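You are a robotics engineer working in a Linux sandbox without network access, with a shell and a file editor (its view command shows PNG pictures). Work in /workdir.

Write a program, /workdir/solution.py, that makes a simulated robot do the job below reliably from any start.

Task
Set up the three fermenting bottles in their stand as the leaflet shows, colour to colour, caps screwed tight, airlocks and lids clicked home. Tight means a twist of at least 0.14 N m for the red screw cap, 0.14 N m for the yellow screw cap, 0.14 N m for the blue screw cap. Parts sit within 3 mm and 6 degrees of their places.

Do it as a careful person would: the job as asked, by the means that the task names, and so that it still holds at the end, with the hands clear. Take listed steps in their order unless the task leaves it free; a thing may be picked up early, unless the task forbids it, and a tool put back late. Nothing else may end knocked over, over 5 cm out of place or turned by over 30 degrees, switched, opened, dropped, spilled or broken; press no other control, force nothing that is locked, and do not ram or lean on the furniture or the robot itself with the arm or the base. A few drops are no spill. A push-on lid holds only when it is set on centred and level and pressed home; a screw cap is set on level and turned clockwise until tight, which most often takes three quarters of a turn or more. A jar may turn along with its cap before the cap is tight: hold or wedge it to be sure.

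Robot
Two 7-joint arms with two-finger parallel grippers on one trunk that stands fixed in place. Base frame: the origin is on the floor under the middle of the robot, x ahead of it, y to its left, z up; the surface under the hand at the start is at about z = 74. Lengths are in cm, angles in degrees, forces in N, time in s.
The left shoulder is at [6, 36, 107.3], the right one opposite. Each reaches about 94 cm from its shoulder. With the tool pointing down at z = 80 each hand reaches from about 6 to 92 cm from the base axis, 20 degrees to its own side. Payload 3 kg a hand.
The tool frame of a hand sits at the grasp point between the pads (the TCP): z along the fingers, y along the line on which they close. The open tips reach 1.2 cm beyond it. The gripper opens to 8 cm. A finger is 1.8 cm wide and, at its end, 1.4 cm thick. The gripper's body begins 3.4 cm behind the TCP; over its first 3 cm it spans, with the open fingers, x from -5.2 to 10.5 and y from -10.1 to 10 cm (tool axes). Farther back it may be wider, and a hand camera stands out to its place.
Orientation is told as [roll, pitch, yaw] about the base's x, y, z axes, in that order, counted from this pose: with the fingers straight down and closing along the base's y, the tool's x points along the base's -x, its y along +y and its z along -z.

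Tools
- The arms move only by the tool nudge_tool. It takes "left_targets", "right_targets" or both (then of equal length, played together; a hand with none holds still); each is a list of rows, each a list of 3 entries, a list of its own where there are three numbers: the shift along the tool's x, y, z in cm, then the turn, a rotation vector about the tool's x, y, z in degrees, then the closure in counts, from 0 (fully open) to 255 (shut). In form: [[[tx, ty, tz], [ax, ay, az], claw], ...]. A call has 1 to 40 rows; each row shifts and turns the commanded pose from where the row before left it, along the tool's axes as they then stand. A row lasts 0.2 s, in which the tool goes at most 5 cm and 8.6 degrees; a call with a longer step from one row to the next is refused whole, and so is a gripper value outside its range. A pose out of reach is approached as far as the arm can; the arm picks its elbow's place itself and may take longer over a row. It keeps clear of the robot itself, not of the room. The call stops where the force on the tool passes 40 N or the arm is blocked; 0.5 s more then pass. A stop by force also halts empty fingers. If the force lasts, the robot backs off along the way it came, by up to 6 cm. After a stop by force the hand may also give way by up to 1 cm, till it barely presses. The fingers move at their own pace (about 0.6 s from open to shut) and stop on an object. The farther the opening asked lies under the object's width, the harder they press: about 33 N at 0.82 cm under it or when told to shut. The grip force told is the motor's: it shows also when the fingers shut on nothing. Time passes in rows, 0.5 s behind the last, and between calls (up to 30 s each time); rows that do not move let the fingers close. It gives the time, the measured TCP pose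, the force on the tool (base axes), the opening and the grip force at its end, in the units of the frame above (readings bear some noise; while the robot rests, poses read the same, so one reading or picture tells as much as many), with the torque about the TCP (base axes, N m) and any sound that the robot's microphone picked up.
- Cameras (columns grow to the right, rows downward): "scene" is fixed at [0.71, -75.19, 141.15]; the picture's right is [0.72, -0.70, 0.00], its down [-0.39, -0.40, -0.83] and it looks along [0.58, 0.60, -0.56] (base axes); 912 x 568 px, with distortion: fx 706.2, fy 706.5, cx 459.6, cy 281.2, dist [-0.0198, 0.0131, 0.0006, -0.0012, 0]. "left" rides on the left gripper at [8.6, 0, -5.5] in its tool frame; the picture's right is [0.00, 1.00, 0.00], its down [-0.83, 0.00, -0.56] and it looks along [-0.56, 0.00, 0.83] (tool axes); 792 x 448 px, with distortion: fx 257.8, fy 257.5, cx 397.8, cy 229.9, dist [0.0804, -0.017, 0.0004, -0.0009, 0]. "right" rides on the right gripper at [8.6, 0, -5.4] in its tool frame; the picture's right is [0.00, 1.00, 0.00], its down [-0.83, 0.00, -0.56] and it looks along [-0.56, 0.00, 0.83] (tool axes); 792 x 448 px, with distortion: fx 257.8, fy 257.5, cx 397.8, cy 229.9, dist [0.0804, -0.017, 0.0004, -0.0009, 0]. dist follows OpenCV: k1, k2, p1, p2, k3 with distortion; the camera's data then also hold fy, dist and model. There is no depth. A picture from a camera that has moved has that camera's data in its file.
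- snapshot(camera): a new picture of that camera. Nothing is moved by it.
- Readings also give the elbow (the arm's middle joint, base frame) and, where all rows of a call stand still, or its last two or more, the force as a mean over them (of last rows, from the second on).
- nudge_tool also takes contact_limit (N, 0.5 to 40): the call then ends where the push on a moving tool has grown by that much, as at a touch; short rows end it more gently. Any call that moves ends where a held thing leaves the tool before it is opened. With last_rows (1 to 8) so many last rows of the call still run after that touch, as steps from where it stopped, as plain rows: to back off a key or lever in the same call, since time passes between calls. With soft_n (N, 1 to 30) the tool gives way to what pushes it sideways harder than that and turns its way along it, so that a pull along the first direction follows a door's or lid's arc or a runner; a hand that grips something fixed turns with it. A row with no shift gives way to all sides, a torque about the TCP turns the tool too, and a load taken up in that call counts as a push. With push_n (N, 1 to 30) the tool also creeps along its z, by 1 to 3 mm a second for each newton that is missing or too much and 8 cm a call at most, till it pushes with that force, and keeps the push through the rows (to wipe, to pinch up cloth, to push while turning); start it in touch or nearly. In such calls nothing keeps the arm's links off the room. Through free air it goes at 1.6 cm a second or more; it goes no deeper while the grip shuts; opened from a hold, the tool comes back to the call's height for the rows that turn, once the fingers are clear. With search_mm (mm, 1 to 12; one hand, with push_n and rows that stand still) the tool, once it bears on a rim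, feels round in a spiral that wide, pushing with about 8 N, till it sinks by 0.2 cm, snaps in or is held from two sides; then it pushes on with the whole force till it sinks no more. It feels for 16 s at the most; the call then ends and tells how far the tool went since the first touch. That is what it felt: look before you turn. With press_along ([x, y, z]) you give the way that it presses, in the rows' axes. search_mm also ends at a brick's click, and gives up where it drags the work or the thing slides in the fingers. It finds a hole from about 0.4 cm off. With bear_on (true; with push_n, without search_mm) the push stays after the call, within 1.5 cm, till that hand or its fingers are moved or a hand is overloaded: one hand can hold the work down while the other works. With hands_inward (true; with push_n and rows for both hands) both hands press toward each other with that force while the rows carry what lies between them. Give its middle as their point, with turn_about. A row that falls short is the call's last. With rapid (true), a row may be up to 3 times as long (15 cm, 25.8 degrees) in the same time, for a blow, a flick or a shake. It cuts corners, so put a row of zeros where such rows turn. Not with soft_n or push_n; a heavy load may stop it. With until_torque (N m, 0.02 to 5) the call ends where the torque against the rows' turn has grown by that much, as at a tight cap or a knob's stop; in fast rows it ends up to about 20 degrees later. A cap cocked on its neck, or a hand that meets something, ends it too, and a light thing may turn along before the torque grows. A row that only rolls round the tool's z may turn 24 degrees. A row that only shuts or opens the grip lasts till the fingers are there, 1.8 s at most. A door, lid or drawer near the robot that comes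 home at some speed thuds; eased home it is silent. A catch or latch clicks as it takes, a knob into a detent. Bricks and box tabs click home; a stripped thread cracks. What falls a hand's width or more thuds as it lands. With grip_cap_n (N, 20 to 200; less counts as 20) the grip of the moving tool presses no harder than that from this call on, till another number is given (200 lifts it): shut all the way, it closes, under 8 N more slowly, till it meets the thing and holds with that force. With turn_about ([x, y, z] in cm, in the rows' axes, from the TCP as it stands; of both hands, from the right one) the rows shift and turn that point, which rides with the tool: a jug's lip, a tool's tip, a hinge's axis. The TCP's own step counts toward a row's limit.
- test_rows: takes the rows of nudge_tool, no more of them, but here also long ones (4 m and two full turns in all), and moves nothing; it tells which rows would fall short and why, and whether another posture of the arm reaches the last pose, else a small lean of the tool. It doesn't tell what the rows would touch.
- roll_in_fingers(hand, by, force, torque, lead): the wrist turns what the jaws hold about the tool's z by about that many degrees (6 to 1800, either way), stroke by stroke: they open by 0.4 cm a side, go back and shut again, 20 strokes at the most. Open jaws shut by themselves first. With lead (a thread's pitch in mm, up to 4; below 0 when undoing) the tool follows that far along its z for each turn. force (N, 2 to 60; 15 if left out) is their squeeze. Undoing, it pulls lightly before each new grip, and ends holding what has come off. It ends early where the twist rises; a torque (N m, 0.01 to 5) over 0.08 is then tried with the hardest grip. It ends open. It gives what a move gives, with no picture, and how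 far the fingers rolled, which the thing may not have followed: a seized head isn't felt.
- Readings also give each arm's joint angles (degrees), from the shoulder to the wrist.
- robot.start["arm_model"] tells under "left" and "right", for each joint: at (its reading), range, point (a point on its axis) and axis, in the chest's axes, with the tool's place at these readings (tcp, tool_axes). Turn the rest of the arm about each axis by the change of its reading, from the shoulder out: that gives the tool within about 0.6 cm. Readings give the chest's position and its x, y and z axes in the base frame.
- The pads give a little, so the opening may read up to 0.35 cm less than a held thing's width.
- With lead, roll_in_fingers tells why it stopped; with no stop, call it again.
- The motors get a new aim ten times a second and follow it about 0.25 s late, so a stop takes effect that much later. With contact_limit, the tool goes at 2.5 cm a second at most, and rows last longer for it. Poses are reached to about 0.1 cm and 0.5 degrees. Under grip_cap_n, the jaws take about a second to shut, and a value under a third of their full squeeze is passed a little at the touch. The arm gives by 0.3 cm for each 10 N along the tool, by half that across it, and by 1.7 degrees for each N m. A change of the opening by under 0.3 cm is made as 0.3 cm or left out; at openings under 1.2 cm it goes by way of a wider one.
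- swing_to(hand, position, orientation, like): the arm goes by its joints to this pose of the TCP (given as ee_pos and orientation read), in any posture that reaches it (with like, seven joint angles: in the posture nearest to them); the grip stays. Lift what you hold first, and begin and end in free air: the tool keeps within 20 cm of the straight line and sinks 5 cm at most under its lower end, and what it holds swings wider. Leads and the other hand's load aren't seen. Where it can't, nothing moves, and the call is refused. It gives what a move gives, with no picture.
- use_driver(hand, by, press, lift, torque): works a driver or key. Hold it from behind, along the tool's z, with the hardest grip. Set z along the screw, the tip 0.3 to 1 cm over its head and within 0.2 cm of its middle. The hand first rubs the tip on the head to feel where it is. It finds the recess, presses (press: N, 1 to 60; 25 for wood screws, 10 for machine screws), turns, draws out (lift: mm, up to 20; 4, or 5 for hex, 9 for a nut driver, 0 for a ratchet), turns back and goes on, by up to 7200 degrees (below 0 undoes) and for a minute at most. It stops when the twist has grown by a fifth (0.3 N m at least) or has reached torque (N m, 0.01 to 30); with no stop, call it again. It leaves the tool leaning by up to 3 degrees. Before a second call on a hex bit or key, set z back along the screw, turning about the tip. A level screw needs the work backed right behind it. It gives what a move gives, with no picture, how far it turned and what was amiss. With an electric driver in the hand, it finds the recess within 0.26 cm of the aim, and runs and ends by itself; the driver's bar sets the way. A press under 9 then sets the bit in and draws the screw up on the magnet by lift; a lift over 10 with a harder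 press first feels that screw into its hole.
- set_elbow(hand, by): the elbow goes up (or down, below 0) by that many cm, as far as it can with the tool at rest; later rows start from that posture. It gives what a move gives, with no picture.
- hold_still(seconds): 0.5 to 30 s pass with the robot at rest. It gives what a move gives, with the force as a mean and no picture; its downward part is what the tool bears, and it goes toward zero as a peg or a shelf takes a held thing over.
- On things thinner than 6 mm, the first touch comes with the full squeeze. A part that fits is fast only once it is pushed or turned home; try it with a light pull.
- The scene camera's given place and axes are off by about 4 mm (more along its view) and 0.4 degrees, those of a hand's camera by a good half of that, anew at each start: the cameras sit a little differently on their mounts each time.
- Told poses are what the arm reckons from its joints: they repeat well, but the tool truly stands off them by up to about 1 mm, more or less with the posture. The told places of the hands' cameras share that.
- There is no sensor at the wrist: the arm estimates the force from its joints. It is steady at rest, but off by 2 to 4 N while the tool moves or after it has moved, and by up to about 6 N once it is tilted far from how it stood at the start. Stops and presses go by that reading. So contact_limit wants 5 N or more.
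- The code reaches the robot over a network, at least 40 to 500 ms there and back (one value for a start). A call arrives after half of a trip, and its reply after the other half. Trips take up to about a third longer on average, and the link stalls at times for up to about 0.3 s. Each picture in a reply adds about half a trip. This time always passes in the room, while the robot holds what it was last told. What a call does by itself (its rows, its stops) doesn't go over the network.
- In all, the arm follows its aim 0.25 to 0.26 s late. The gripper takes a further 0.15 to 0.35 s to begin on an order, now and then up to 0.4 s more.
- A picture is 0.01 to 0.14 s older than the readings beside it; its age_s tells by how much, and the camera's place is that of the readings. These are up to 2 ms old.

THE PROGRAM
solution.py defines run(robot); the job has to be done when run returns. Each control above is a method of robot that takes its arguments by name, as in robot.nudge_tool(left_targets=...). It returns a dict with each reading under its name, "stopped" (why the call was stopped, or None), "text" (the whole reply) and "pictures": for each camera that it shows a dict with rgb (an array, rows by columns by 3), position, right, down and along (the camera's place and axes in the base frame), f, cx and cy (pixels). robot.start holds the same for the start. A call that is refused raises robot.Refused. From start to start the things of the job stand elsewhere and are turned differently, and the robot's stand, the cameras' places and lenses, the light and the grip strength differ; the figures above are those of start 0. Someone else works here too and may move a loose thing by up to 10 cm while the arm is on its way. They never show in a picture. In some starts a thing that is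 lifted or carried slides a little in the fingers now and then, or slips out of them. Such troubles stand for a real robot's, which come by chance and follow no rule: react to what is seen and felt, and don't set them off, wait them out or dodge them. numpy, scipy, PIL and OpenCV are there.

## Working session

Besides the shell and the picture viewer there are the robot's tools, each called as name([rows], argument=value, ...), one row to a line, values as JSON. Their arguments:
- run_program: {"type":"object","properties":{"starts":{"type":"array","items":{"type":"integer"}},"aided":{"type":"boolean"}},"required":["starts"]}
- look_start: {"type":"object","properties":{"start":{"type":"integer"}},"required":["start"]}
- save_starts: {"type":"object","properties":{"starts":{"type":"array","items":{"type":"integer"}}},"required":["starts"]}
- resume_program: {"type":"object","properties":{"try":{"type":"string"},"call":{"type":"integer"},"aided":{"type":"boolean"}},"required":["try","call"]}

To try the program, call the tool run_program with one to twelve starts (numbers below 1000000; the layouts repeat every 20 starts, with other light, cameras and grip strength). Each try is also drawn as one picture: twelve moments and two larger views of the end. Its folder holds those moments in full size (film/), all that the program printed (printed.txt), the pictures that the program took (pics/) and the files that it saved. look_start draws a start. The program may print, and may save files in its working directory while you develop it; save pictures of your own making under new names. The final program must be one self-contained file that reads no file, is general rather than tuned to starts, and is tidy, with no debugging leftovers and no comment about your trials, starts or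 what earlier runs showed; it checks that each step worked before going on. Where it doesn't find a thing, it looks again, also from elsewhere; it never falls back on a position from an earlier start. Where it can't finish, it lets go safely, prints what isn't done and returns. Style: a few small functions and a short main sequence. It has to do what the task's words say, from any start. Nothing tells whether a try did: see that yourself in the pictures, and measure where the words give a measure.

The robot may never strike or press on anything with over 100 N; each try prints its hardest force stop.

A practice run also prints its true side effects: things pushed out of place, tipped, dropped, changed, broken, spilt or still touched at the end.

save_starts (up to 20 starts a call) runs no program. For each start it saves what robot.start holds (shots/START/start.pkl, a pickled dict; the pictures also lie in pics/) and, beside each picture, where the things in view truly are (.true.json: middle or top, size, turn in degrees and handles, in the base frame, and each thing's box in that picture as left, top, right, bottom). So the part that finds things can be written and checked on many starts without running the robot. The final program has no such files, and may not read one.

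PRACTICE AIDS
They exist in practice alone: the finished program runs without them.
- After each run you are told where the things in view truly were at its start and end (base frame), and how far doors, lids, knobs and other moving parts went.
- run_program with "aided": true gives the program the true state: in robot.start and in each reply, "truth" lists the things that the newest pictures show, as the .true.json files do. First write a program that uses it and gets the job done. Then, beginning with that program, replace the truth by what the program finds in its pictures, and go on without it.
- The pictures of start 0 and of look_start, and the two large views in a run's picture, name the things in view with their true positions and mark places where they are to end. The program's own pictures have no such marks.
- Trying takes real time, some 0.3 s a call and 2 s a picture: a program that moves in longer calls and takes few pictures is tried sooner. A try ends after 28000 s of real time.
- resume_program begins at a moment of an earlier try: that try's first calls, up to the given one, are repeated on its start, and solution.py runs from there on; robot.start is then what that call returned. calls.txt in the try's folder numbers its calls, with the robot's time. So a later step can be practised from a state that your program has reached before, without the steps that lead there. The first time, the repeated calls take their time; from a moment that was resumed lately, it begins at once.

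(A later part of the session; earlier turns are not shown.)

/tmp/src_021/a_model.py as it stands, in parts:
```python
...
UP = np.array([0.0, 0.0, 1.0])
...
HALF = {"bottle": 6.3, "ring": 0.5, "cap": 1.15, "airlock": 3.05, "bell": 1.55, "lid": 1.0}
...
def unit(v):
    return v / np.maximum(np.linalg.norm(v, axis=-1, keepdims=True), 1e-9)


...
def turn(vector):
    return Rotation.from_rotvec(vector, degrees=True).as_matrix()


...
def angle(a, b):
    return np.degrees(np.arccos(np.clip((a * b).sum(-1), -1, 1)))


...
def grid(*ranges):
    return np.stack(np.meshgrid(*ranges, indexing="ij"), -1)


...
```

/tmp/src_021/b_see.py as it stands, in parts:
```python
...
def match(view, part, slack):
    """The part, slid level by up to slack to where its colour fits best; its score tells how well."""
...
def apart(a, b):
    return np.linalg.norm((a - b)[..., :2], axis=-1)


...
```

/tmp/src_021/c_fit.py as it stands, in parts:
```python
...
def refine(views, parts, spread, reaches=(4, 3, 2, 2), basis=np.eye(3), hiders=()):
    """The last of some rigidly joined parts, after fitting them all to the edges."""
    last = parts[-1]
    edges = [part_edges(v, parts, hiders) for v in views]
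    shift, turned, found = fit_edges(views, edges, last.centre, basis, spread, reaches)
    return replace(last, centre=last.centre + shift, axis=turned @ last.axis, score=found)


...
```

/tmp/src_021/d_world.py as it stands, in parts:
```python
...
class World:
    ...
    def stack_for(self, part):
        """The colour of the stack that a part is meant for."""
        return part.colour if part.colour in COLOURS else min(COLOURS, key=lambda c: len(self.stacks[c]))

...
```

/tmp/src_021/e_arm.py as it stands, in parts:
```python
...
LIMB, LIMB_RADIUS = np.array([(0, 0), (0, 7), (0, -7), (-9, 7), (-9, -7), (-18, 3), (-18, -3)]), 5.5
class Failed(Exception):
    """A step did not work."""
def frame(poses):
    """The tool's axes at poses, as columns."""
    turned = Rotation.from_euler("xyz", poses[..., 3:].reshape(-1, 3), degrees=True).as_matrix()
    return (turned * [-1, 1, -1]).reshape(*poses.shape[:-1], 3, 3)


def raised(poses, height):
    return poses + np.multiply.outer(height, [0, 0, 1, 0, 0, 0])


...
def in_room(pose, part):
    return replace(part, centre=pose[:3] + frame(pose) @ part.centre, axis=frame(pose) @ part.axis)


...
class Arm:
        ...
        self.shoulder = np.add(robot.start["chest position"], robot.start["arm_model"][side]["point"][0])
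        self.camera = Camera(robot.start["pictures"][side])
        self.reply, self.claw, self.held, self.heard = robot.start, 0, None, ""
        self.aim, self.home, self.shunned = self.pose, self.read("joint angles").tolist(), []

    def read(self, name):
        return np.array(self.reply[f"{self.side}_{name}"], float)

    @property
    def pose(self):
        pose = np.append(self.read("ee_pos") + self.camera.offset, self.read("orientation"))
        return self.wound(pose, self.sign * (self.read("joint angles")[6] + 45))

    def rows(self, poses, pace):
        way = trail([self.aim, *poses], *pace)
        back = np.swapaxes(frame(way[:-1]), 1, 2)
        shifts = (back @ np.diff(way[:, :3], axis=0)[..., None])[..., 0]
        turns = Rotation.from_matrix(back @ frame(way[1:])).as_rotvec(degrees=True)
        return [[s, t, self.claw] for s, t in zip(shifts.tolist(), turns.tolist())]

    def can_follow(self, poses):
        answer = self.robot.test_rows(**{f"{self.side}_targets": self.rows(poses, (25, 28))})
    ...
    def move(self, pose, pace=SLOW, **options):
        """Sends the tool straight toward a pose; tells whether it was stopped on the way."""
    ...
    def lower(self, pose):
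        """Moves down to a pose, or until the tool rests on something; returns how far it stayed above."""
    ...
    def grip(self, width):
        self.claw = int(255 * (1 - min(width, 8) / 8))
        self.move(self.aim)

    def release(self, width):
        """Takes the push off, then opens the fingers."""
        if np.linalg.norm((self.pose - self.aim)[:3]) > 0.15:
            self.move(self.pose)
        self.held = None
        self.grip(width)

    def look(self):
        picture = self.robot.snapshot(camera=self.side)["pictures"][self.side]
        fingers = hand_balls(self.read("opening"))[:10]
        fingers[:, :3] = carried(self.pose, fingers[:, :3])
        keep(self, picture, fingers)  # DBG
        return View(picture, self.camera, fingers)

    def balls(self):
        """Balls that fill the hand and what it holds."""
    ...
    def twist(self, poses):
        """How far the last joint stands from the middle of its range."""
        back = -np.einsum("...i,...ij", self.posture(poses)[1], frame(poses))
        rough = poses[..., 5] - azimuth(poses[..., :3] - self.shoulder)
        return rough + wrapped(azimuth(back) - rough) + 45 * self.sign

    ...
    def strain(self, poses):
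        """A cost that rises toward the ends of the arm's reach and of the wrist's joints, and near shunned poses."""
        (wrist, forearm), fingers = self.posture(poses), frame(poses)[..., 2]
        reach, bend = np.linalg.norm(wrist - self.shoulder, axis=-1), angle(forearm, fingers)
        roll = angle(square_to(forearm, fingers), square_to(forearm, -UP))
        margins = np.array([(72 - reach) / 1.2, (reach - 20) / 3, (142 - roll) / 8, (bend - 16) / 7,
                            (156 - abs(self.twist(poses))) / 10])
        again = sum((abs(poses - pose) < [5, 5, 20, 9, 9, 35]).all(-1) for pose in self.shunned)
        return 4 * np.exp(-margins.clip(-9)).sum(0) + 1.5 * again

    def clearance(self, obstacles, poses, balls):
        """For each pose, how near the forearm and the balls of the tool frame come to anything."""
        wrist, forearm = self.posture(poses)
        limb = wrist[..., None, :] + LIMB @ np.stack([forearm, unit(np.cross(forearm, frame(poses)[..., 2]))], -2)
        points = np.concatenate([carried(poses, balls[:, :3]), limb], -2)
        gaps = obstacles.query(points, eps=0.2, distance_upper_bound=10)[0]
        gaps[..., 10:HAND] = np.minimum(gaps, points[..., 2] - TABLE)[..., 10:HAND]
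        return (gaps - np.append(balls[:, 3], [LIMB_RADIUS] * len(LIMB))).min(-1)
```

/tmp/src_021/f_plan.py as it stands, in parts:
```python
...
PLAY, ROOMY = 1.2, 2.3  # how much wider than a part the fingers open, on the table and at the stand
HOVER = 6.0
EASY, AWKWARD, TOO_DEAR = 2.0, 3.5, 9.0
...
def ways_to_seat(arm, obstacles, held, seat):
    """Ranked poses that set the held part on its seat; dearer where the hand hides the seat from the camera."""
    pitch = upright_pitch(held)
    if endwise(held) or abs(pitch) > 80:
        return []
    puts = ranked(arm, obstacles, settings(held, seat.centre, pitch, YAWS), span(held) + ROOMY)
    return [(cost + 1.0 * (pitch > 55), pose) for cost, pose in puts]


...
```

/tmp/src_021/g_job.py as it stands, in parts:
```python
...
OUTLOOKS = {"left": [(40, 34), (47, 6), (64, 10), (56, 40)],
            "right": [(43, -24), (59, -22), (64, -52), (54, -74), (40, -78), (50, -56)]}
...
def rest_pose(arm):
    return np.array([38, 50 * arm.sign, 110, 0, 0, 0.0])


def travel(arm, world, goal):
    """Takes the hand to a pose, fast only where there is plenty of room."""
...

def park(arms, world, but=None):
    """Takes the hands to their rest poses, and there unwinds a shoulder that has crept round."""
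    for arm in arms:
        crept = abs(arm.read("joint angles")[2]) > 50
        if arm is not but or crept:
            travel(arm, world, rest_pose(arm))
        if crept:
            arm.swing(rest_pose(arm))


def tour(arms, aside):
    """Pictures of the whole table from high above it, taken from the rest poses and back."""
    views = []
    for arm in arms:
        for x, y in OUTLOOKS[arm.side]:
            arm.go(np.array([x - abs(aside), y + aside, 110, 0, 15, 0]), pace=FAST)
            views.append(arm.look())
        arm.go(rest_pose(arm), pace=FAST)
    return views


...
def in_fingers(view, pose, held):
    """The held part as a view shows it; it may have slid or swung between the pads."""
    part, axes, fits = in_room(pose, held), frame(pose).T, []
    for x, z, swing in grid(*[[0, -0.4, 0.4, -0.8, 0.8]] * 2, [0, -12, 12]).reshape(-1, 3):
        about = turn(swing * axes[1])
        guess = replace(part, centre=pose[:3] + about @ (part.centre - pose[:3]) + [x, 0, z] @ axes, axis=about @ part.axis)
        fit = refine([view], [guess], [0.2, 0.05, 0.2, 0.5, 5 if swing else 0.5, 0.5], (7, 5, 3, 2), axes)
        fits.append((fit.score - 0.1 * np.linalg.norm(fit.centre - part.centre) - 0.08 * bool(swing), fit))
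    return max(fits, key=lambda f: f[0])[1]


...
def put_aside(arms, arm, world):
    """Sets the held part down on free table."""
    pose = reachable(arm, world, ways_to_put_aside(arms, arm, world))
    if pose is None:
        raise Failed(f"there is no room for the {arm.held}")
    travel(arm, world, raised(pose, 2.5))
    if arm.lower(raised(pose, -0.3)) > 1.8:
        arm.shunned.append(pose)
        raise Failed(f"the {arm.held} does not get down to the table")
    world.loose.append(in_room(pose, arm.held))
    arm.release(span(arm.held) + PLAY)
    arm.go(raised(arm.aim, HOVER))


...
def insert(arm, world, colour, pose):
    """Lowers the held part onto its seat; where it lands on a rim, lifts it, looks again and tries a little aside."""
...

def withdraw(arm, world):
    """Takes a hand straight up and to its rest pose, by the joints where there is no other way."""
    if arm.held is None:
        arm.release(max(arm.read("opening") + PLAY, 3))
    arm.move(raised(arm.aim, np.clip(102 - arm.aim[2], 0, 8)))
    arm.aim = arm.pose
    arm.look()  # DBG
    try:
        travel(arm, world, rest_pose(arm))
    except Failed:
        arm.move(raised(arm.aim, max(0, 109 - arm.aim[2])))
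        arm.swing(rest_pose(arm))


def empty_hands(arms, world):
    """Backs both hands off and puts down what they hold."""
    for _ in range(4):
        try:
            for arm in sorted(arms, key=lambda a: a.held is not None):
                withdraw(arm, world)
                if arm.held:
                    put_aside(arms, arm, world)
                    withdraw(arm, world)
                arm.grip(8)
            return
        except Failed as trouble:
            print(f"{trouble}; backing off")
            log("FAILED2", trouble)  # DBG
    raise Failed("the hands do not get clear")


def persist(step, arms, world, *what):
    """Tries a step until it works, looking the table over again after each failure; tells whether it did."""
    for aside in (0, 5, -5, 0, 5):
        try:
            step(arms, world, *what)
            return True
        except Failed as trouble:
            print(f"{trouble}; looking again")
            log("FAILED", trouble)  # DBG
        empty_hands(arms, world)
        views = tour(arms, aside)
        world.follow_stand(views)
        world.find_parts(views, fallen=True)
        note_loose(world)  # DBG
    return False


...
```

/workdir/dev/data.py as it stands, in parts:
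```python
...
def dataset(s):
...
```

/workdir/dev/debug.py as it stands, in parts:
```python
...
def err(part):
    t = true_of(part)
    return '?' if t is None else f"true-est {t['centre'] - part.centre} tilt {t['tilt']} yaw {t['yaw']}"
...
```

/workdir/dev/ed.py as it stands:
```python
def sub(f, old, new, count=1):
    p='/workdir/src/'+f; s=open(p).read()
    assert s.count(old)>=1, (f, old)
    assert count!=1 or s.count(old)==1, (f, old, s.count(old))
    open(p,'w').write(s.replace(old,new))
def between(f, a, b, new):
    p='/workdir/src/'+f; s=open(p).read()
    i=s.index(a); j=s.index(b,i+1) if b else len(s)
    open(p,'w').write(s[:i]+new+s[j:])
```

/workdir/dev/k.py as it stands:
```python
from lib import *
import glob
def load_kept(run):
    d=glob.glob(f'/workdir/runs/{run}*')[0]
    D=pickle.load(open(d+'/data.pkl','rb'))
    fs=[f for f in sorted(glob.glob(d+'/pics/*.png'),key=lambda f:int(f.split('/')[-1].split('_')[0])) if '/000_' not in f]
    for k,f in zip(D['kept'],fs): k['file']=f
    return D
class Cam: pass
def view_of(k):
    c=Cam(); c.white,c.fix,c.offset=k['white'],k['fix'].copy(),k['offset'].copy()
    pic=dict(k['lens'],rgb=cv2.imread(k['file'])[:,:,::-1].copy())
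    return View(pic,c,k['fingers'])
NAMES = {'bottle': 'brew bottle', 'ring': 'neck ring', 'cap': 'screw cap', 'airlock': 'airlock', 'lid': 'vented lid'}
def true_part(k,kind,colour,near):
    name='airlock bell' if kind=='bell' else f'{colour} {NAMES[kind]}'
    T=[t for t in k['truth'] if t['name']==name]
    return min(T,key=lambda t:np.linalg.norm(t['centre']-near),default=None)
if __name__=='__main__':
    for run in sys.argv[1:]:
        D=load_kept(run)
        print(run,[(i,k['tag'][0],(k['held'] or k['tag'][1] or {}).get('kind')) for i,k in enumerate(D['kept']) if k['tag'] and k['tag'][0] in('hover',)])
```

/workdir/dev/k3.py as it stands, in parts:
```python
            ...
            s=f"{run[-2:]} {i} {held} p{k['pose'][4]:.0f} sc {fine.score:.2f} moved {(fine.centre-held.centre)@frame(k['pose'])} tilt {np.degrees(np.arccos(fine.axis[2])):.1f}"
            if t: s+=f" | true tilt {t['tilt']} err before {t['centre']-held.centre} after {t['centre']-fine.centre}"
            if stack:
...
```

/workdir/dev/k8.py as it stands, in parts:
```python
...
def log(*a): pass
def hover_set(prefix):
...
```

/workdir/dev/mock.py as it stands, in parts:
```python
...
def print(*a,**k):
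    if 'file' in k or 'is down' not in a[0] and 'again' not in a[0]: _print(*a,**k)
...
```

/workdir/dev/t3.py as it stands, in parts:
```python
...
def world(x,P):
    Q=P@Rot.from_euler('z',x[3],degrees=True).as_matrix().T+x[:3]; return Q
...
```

View /tmp/a.png

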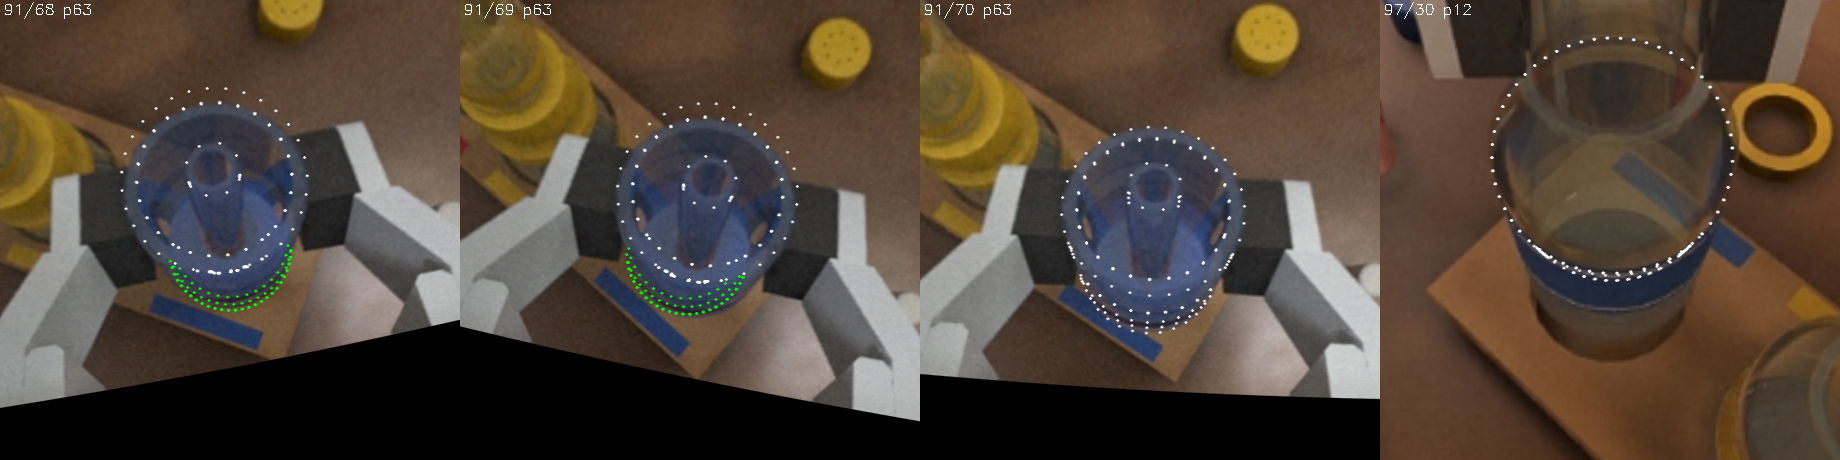

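```bash
cd /workdir && for p in 017 021; do grep -h "^HELD" runs/${p}_*/log.txt | awk '{t=$0; sub(/.*\] /,"",t)} {print}' | python3 -c "
import sys,re
n=0
for l in sys.stdin:
    m=re.match(r'HELD ([\d.]+) \[([^\]]*)\] (-?[\d.]+) (.*)',l); n+=1
    t=re.search(r'tilt (\d+)',m[4])
    if abs(float(m[3]))>2.5 or (t and 2<int(t[1])) or float(m[1])<0.6: print('  ',l.strip()[:120])
print(n)"; done; cd dev; cat > /tmp/t.py <<'EOF'
import sys; sys.path.insert(0,'/workdir/dev')
from sv import *
ims=[]
for s in range(20,40):
    data,truth=dataset(s); e=[e for e in data if e['arm']=='left' and e['tag']=='survey'][0]
    ims.append(cv2.resize(e['pic']['rgb'],None,fx=0.48,fy=0.48,interpolation=cv2.INTER_AREA))
cv2.imwrite('/tmp/a.png',np.vstack([np.hstack(ims[i:i+4]) for i in range(0,20,4)])[:,:,::-1]); print(e['p'])
EOF
OMP_NUM_THREADS=1 python /tmp/t.py
```

```text
   HELD 0.81 [-0.1  -0.   -0.08] -5.6 true-est [-0.12  0.05 -0.01] tilt 4 yaw 53.0
   HELD 0.8 [ 0.13 -0.1  -0.04] 6.2 true-est [-0.06  0.14 -0.05] tilt 0 yaw -135.0
   HELD 0.54 [ 0.04 -0.07 -0.  ] 0.0 true-est [ 0.07  0.09 -0.  ] tilt 0 yaw -80.0
   HELD 0.83 [ 0.08 -0.02 -0.  ] -6.5 true-est [ 0.01  0.13 -0.09] tilt 6 yaw 108.0
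   HELD 0.78 [ 0.07  0.02 -0.03] -6.9 ?
   HELD 0.71 [ 0.24  0.   -0.2 ] -4.7 true-est [ 0.07  0.21 -0.2 ] tilt 3 yaw -105.0
   HELD 0.52 [-0.05 -0.04  0.6 ] 0.1 true-est [-0.07 -0.01  0.43] tilt 90 yaw 90.0
   HELD 0.51 [-0.14 -0.03 -0.07] 0.0 true-est [-0.02 -0.02  0.39] tilt 97 yaw 93.0
   HELD 0.48 [-0.09 -0.03 -0.03] -0.1 true-est [-0.02 -0.07  0.27] tilt 99 yaw 94.0
   HELD 0.78 [-0.12 -0.02  0.01] -5.6 true-est [0.05 0.08 0.08] tilt 4 yaw 124.0
   HELD 0.69 [-0.02  0.03 -0.05] -0.3 true-est [ 0.14 -0.05  0.03] tilt 4 yaw 180.0
   HELD 0.62 [-0.02  0.03  0.01] -0.3 true-est [ 0.2  -0.03  0.02] tilt 4 yaw 180.0
   HELD 0.64 [ 0.02 -0.02  0.01] -0.2 true-est [0.16 0.05 0.02] tilt 4 yaw -180.0
206
   HELD 0.53 [ 0.28  0.08 -0.24] -0.2 true-est [-0.22 -0.29 -0.04] tilt 0 yaw 10.0
   HELD 0.85 [ 0.11  0.03 -0.05] -4.0 true-est [ 0.08  0.12 -0.  ] tilt 4 yaw -125.0
   HELD 0.7 [ 0.06 -0.01  0.02] 0.3 true-est [ 0.05  0.09 -0.01] tilt 3 yaw 91.0
   HELD 0.34 [0.04 0.06 0.05] 0.1 true-est [-1.38  1.12  0.05] tilt 6 yaw -63.0
   HELD 0.75 [ 0.07 -0.04  0.03] -4.5 ?
   HELD 0.78 [-0.01  0.03  0.68] -14.6 ?
   HELD 0.77 [-0.19  0.02 -0.55] 13.4 ?
   HELD 0.91 [-0.07  0.01  0.03] -7.0 true-est [ 0.12 -0.03  0.01] tilt 1 yaw -2.0
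   HELD 0.85 [-0.06 -0.05 -0.16] 17.1 true-est [ 0.03  0.06 -0.14] tilt 0 yaw -70.0
   HELD 0.83 [ 0.06 -0.   -0.1 ] 0.2 true-est [ 0.07  0.06 -0.22] tilt 17 yaw -69.0
   HELD 0.82 [ 0.01 -0.01  0.02] 0.2 true-est [ 0.1   0.07 -0.19] tilt 17 yaw -69.0
   HELD 0.86 [-0.03 -0.02 -0.01] 0.2 true-est [ 0.11  0.04 -0.24] tilt 18 yaw -69.0
   HELD 0.84 [0.04 0.01 0.  ] 0.2 true-est [ 0.05  0.07 -0.21] tilt 18 yaw -69.0
   HELD 0.82 [ 0.01 -0.   -0.04] 0.1 true-est [ 0.09  0.06 -0.26] tilt 18 yaw -69.0
   HELD 0.84 [-0.05  0.    0.07] 0.1 true-est [ 0.09  0.04 -0.07] tilt 18 yaw -69.0
   HELD 0.88 [ 0.1  -0.02 -0.09] -0.0 true-est [ 0.13  0.03 -0.23] tilt 18 yaw -69.0
   HELD 0.79 [ 0.04 -0.01 -0.04] -5.2 true-est [ 0.06  0.06 -0.05] tilt 4 yaw 122.0
   HELD 0.73 [ 0.  0. -0.] -5.8 true-est [ 0.1   0.09 -0.06] tilt 4 yaw 121.0
205
[ 41.91   5.94 111.02]
```

View /tmp/a.png

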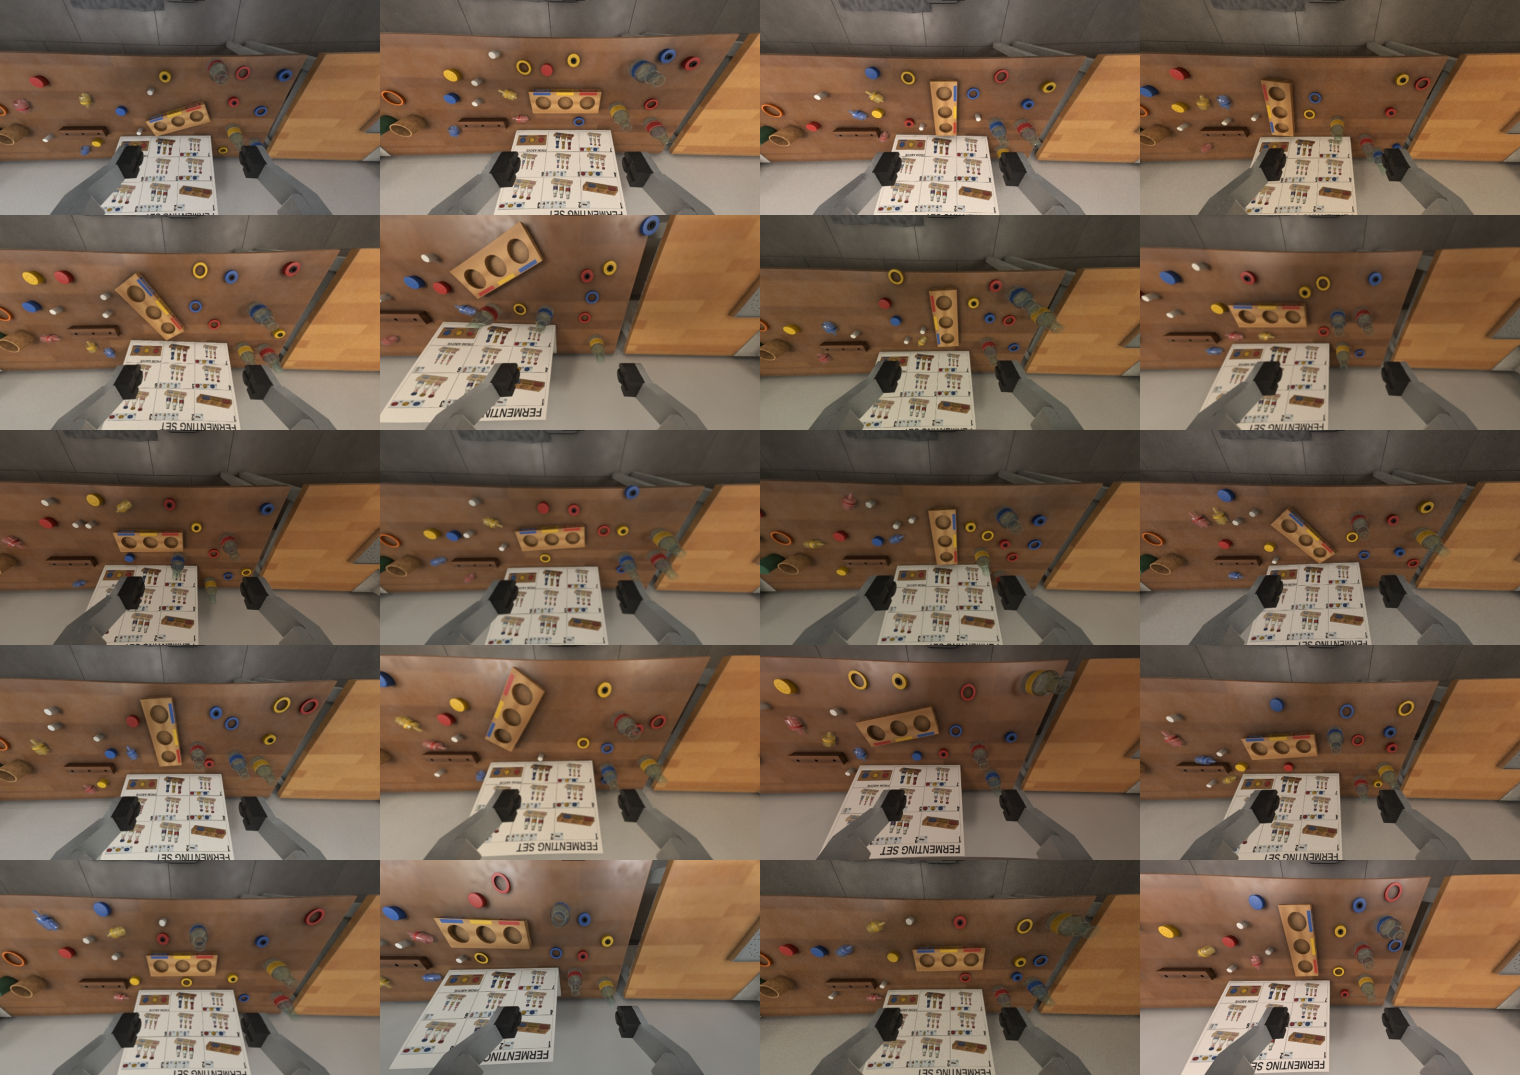

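```bash
cd /workdir && python - <<'EOF'
import sys; sys.path.insert(0,'/workdir/dev')
from ed import *
sub('g_job.py','return np.array([38, 50 * arm.sign, 110, 0, 0, 0.0])','return np.array([32, 64 * arm.sign, 110, 0, 0, 0.0])')
between('g_job.py','def park(','def tour(','''def park(arms, world, but=None):
    """Takes the hands to their rest poses, and there unwinds a shoulder that has crept round."""
    for arm in arms:
        if arm is not but or arm.crept > 80:
            travel(arm, world, rest_pose(arm))
        if arm.crept > 20 and apart(arm.aim, rest_pose(arm)) < 2:
            arm.swing(rest_pose(arm))


''')
sub('e_arm.py','''    def rows(self, poses, pace):''','''    @property
    def crept(self):
        """How far the upper arm has turned about itself."""
        return abs(self.read("joint angles")[2])

    def rows(self, poses, pace):''')
sub('e_arm.py','''        return (gaps - np.append(balls[:, 3], [LIMB_RADIUS] * len(LIMB))).min(-1)''','''        hand, forearm = gaps[..., :len(balls)] - balls[:, 3], gaps[..., len(balls):] - LIMB_RADIUS
        return np.minimum(hand.min(-1), forearm.min(-1) / 2)  # the elbow wanders, so the forearm needs more room''')
sub('e_arm.py','''(156 - abs(self.twist(poses))) / 10])''','''(156 - abs(self.twist(poses))) / 10, (42 + self.sign * poses[..., 1]) / 6])''')
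sub('f_plan.py','cost + 1.0 * (pitch > 55)','cost + AWKWARD * (pitch > 55)')
sub('g_job.py','''    travel(arm, world, raised(pose, 2.5))
    if arm.lower(raised(pose, -0.3)) > 1.8:''','''    travel(arm, world, raised(pose, 4.5))
    if arm.lower(raised(pose, -0.3)) > 4:''')
between('g_job.py','def withdraw(','def persist(','''def empty_hands(arms, world):
    """Lifts the hands, puts down what they hold and parks them; where that fails, first goes back by the joints."""
    for by_joints in (False, False, True, True, True):
        try:
            for arm in arms:
                if arm.held is None:
                    arm.release(max(arm.read("opening") + PLAY, 3))
                arm.move(raised(arm.aim, np.clip(109 - arm.aim[2], 0, 30 if by_joints else HOVER)))
                arm.aim = arm.pose
                if by_joints:
                    arm.swing(rest_pose(arm))
                if arm.held:
                    arm.look()  # DBG
                    put_aside(arms, arm, world)
                arm.grip(max(arm.read("opening"), 3))
            return park(arms, world)
        except Failed as trouble:
            print(f"{trouble}; backing off")
            log("FAILED2", trouble)  # DBG
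    raise Failed("the hands do not get clear")


''')
sub('g_job.py','''                arm.grip(max(arm.read("opening"), 3))
''','')
sub('g_job.py','''    for arm in arms:
        for x, y in OUTLOOKS[arm.side]:''','''    for arm in arms:
        arm.grip(8)
        for x, y in OUTLOOKS[arm.side]:''')
EOF
grep -n "distance_upper_bound" src/*.py; cat > dev/k11.py <<'EOF'
from k8 import *
def make(sw,sp,pen):
    def f(view,pose,held):
        part, axes, fits = in_room(pose, held), frame(pose).T, []
        for x, z, swing in grid(*[[0, -0.4, 0.4, -0.8, 0.8]] * 2, [0, -sw, sw]).reshape(-1, 3):
            about = turn(swing * axes[1])
            guess = replace(part, centre=pose[:3] + about @ (part.centre - pose[:3]) + [x, 0, z] @ axes, axis=about @ part.axis)
            fit = refine([view], [guess], [0.2, 0.05, 0.2, 0.5, sp if swing else 0.5, 0.5], (7, 5, 3, 2), axes)
            fits.append((fit.score - 0.1 * np.linalg.norm(fit.centre - part.centre) - pen * angle(fit.axis,part.axis), fit))
        return max(fits, key=lambda f: f[0])[1]
    return f
H=[h for h in hover_set(sys.argv[1]) if h['seat'].kind in ('bottle','airlock') and h['tp'] is not None]
for h in H:
    k=h['k']; v=view_of(k); t=true_part(k,h['held'].kind,h['colour'],h['tp']); o=[]
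    for f in (in_fingers,make(5,2,0.012)):
        p=f(v,k['pose'],h['held']); o.append((p.score,np.linalg.norm(p.centre-h['tp']),angle(p.axis,UP)))
    if any(abs(a[2]-t['tilt'])>2 or a[1]>0.27 for a in o) or t['tilt']>2: print(h['run'][-2:],h['i'],p.kind,'p%.0f'%k['pose'][4],'true tilt',t['tilt'],*['| s %.2f e %.2f tilt %.1f'%a for a in o],flush=True)
print(len(H))
EOF
cd dev; export OMP_NUM_THREADS=1; (python k11.py 017 > /tmp/o1 & python k11.py 021 > /tmp/o2; wait); cat /tmp/o1 /tmp/o2
```

```text
src/e_arm.py:217:        gaps = obstacles.query(points, eps=0.2, distance_upper_bound=10)[0]
62 24 bottle p0 true tilt 0 | s 0.82 e 0.31 tilt 0.7 | s 0.82 e 0.31 tilt 0.7
65 21 bottle p0 true tilt 0 | s 0.82 e 0.31 tilt 0.5 | s 0.82 e 0.31 tilt 0.5
68 21 bottle p-36 true tilt 0 | s 0.63 e 0.41 tilt 0.4 | s 0.69 e 0.11 tilt 3.3
68 22 bottle p-36 true tilt 1 | s 0.68 e 0.12 tilt 0.2 | s 0.70 e 0.36 tilt 2.6
73 24 bottle p0 true tilt 0 | s 0.74 e 0.09 tilt 0.7 | s 0.81 e 0.14 tilt 4.1
77 39 bottle p0 true tilt 0 | s 0.65 e 0.16 tilt 0.6 | s 0.68 e 0.08 tilt 2.3
77 67 airlock p78 true tilt 4 | s 0.69 e 0.15 tilt 0.5 | s 0.75 e 0.07 tilt 4.1
77 68 airlock p78 true tilt 4 | s 0.62 e 0.20 tilt 0.3 | s 0.72 e 0.10 tilt 4.0
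77 69 airlock p78 true tilt 4 | s 0.64 e 0.17 tilt 0.6 | s 0.76 e 0.09 tilt 3.8
64
87 30 bottle p12 true tilt 0 | s 0.71 e 0.13 tilt 0.7 | s 0.86 e 0.11 tilt 2.2
91 29 bottle p-12 true tilt 0 | s 0.60 e 0.18 tilt 0.4 | s 0.66 e 0.36 tilt 3.0
97 27 bottle p-0 true tilt 0 | s 0.79 e 0.08 tilt 0.3 | s 0.85 e 0.11 tilt 3.9
97 30 bottle p12 true tilt 0 | s 0.85 e 0.16 tilt 17.2 | s 0.82 e 0.34 tilt 4.1
97 31 bottle p30 true tilt 17 | s 0.83 e 0.24 tilt 0.1 | s 0.83 e 0.24 tilt 0.1
97 32 bottle p30 true tilt 17 | s 0.82 e 0.23 tilt 0.2 | s 0.82 e 0.23 tilt 0.2
97 33 bottle p30 true tilt 18 | s 0.86 e 0.27 tilt 0.3 | s 0.86 e 0.27 tilt 0.3
97 34 bottle p30 true tilt 18 | s 0.84 e 0.23 tilt 0.2 | s 0.84 e 0.23 tilt 0.2
97 35 bottle p30 true tilt 18 | s 0.82 e 0.28 tilt 0.3 | s 0.82 e 0.28 tilt 0.3
97 36 bottle p30 true tilt 18 | s 0.84 e 0.12 tilt 0.5 | s 0.84 e 0.12 tilt 0.5
97 37 bottle p30 true tilt 18 | s 0.88 e 0.27 tilt 0.6 | s 0.88 e 0.27 tilt 0.6
55
```

```bash
cd /workdir && python - <<'EOF'
import sys; sys.path.insert(0,'/workdir/dev')
from ed import *
sub('g_job.py','[0, -12, 12]).reshape','[0, -5, 5]).reshape')
sub('g_job.py','0.5, 5 if swing else 0.5, 0.5]','0.5, 2 if swing else 0.5, 0.5]')
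sub('g_job.py','''        fits.append((fit.score - 0.1 * np.linalg.norm(fit.centre - part.centre) - 0.08 * bool(swing), fit))
    return max(fits, key=lambda f: f[0])[1]''','''        fits.append(fit)
    stiffness = 0.004 * max(HALF[part.kind], 3)
    return max(fits, key=lambda p: p.score - 0.1 * np.linalg.norm(p.centre - part.centre) - stiffness * angle(p.axis, part.axis))''')
sub('g_job.py','''        fit = refine([view], [guess], [0.2, 0.05, 0.2, 0.5, 2 if swing else 0.5, 0.5], (7, 5, 3, 2), axes)
        fits.append(fit)
''','''        fits.append(refine([view], [guess], [0.2, 0.05, 0.2, 0.5, 2 if swing else 0.5, 0.5], (7, 5, 3, 2), axes))
''')
EOF
cat > dev/x4.py <<'EOF'
# practice only: lets parts fall on purpose, to exercise the recovery
_pick = pick
RNG = np.random.default_rng(int(time.time()) % 100000); DROPPED = set()
CHANCE = dict(bottle=0.67, ring=0.15, cap=0.5, airlock=0.25, bell=0.5, lid=0.5)
def pick(arm, world, part, grasp):
    _pick(arm, world, part, grasp)
    key = (part.kind, world.stack_for(part))
    if key not in DROPPED:
        DROPPED.add(key)
        if RNG.random() < CHANCE[part.kind]:
            up = RNG.uniform(0, 2) if RNG.random() < 0.6 else RNG.uniform(2, 12)
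            way = np.append(RNG.uniform(-1, 1, 2), 0); way[0] = -abs(way[0]) * np.sign(arm.aim[0] - 55)
            arm.move(raised(arm.aim, up))
            goal = arm.aim + np.append(unit(way) * 3 + UP * 2, [0, 0, 0]); arm.held = None
            arm.claw = int(255 * (1 - min(arm.read('opening') + 1.5, 8) / 8))
            arm.move(goal, (0.8, 5)); arm.robot.hold_still(seconds=2); arm.look()
            log('DROPPED', part, 'from', round(6 + up, 1), part.centre, err(part))
            print('(practice drop)', part, round(6 + up, 1), err(part))
            raise Failed(f"the {part} slipped out of the fingers")
EOF
cd /workdir; export OMP_NUM_THREADS=1; (timeout 550 python dev/mock.py 5 13 0 > /tmp/o1 2>&1 &  timeout 550 python dev/mock.py 17 15 7 > /tmp/o2 2>&1; wait); cat /tmp/o1 /tmp/o2 | cut -c1-600; python dev/build.py dev/x4.py
```

```text
5 time 1035 calls 433 tests 107 pics 61 cpu 41 SHIFT blue airlock [ 54. -31.] p12 1.7;
13 time 1024 calls 442 tests 109 pics 62 cpu 61 blue cap [76. 22.] p46 3.2; SHIFT red airlock [ 58. -43.] p46 6.2; SHIFT blue airlock [ 72. -33.] p-12 1.5;
0 time 1092 calls 459 tests 117 pics 63 cpu 56 SHIFT yellow ring [87. 23.] p46 2.7; SHIFT yellow airlock [ 57. -32.] p20 0.5; SHIFT red airlock [ 60. -55.] p12 0.3; blue airlock [ 85. -45.] p20 3.47;
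17 time 1175 calls 478 tests 124 pics 64 cpu 78 SHIFT yellow ring [ 56. -27.] p12 2.3; SHIFT yellow airlock [ 67. -67.] p12 0.2; SHIFT red airlock [ 48. -42.] p20 1.1; SHIFT blue airlock [ 64. -48.] p-12 5.6;
15 time 1074 calls 457 tests 113 pics 63 cpu 44 SHIFT red lid [ 68. -12.] p0 0.9; yellow airlock [ 74. -38.] p28 3.42; SHIFT red airlock [ 55. -48.] p20 0.6; SHIFT blue airlock [ 64. -42.] p0 7.1; yellow lid [ 68. -31.] p-20 3.1;
7 time 1127 calls 470 tests 118 pics 64 cpu 84 SHIFT yellow airlock [ 67. -21.] p0 0.8; SHIFT yellow airlock [ 60. -40.] p20 0.6; SHIFT red airlock [ 67. -34.] p0 1.6; SHIFT blue airlock [ 75. -45.] p0 2.2;
1430 lines
```

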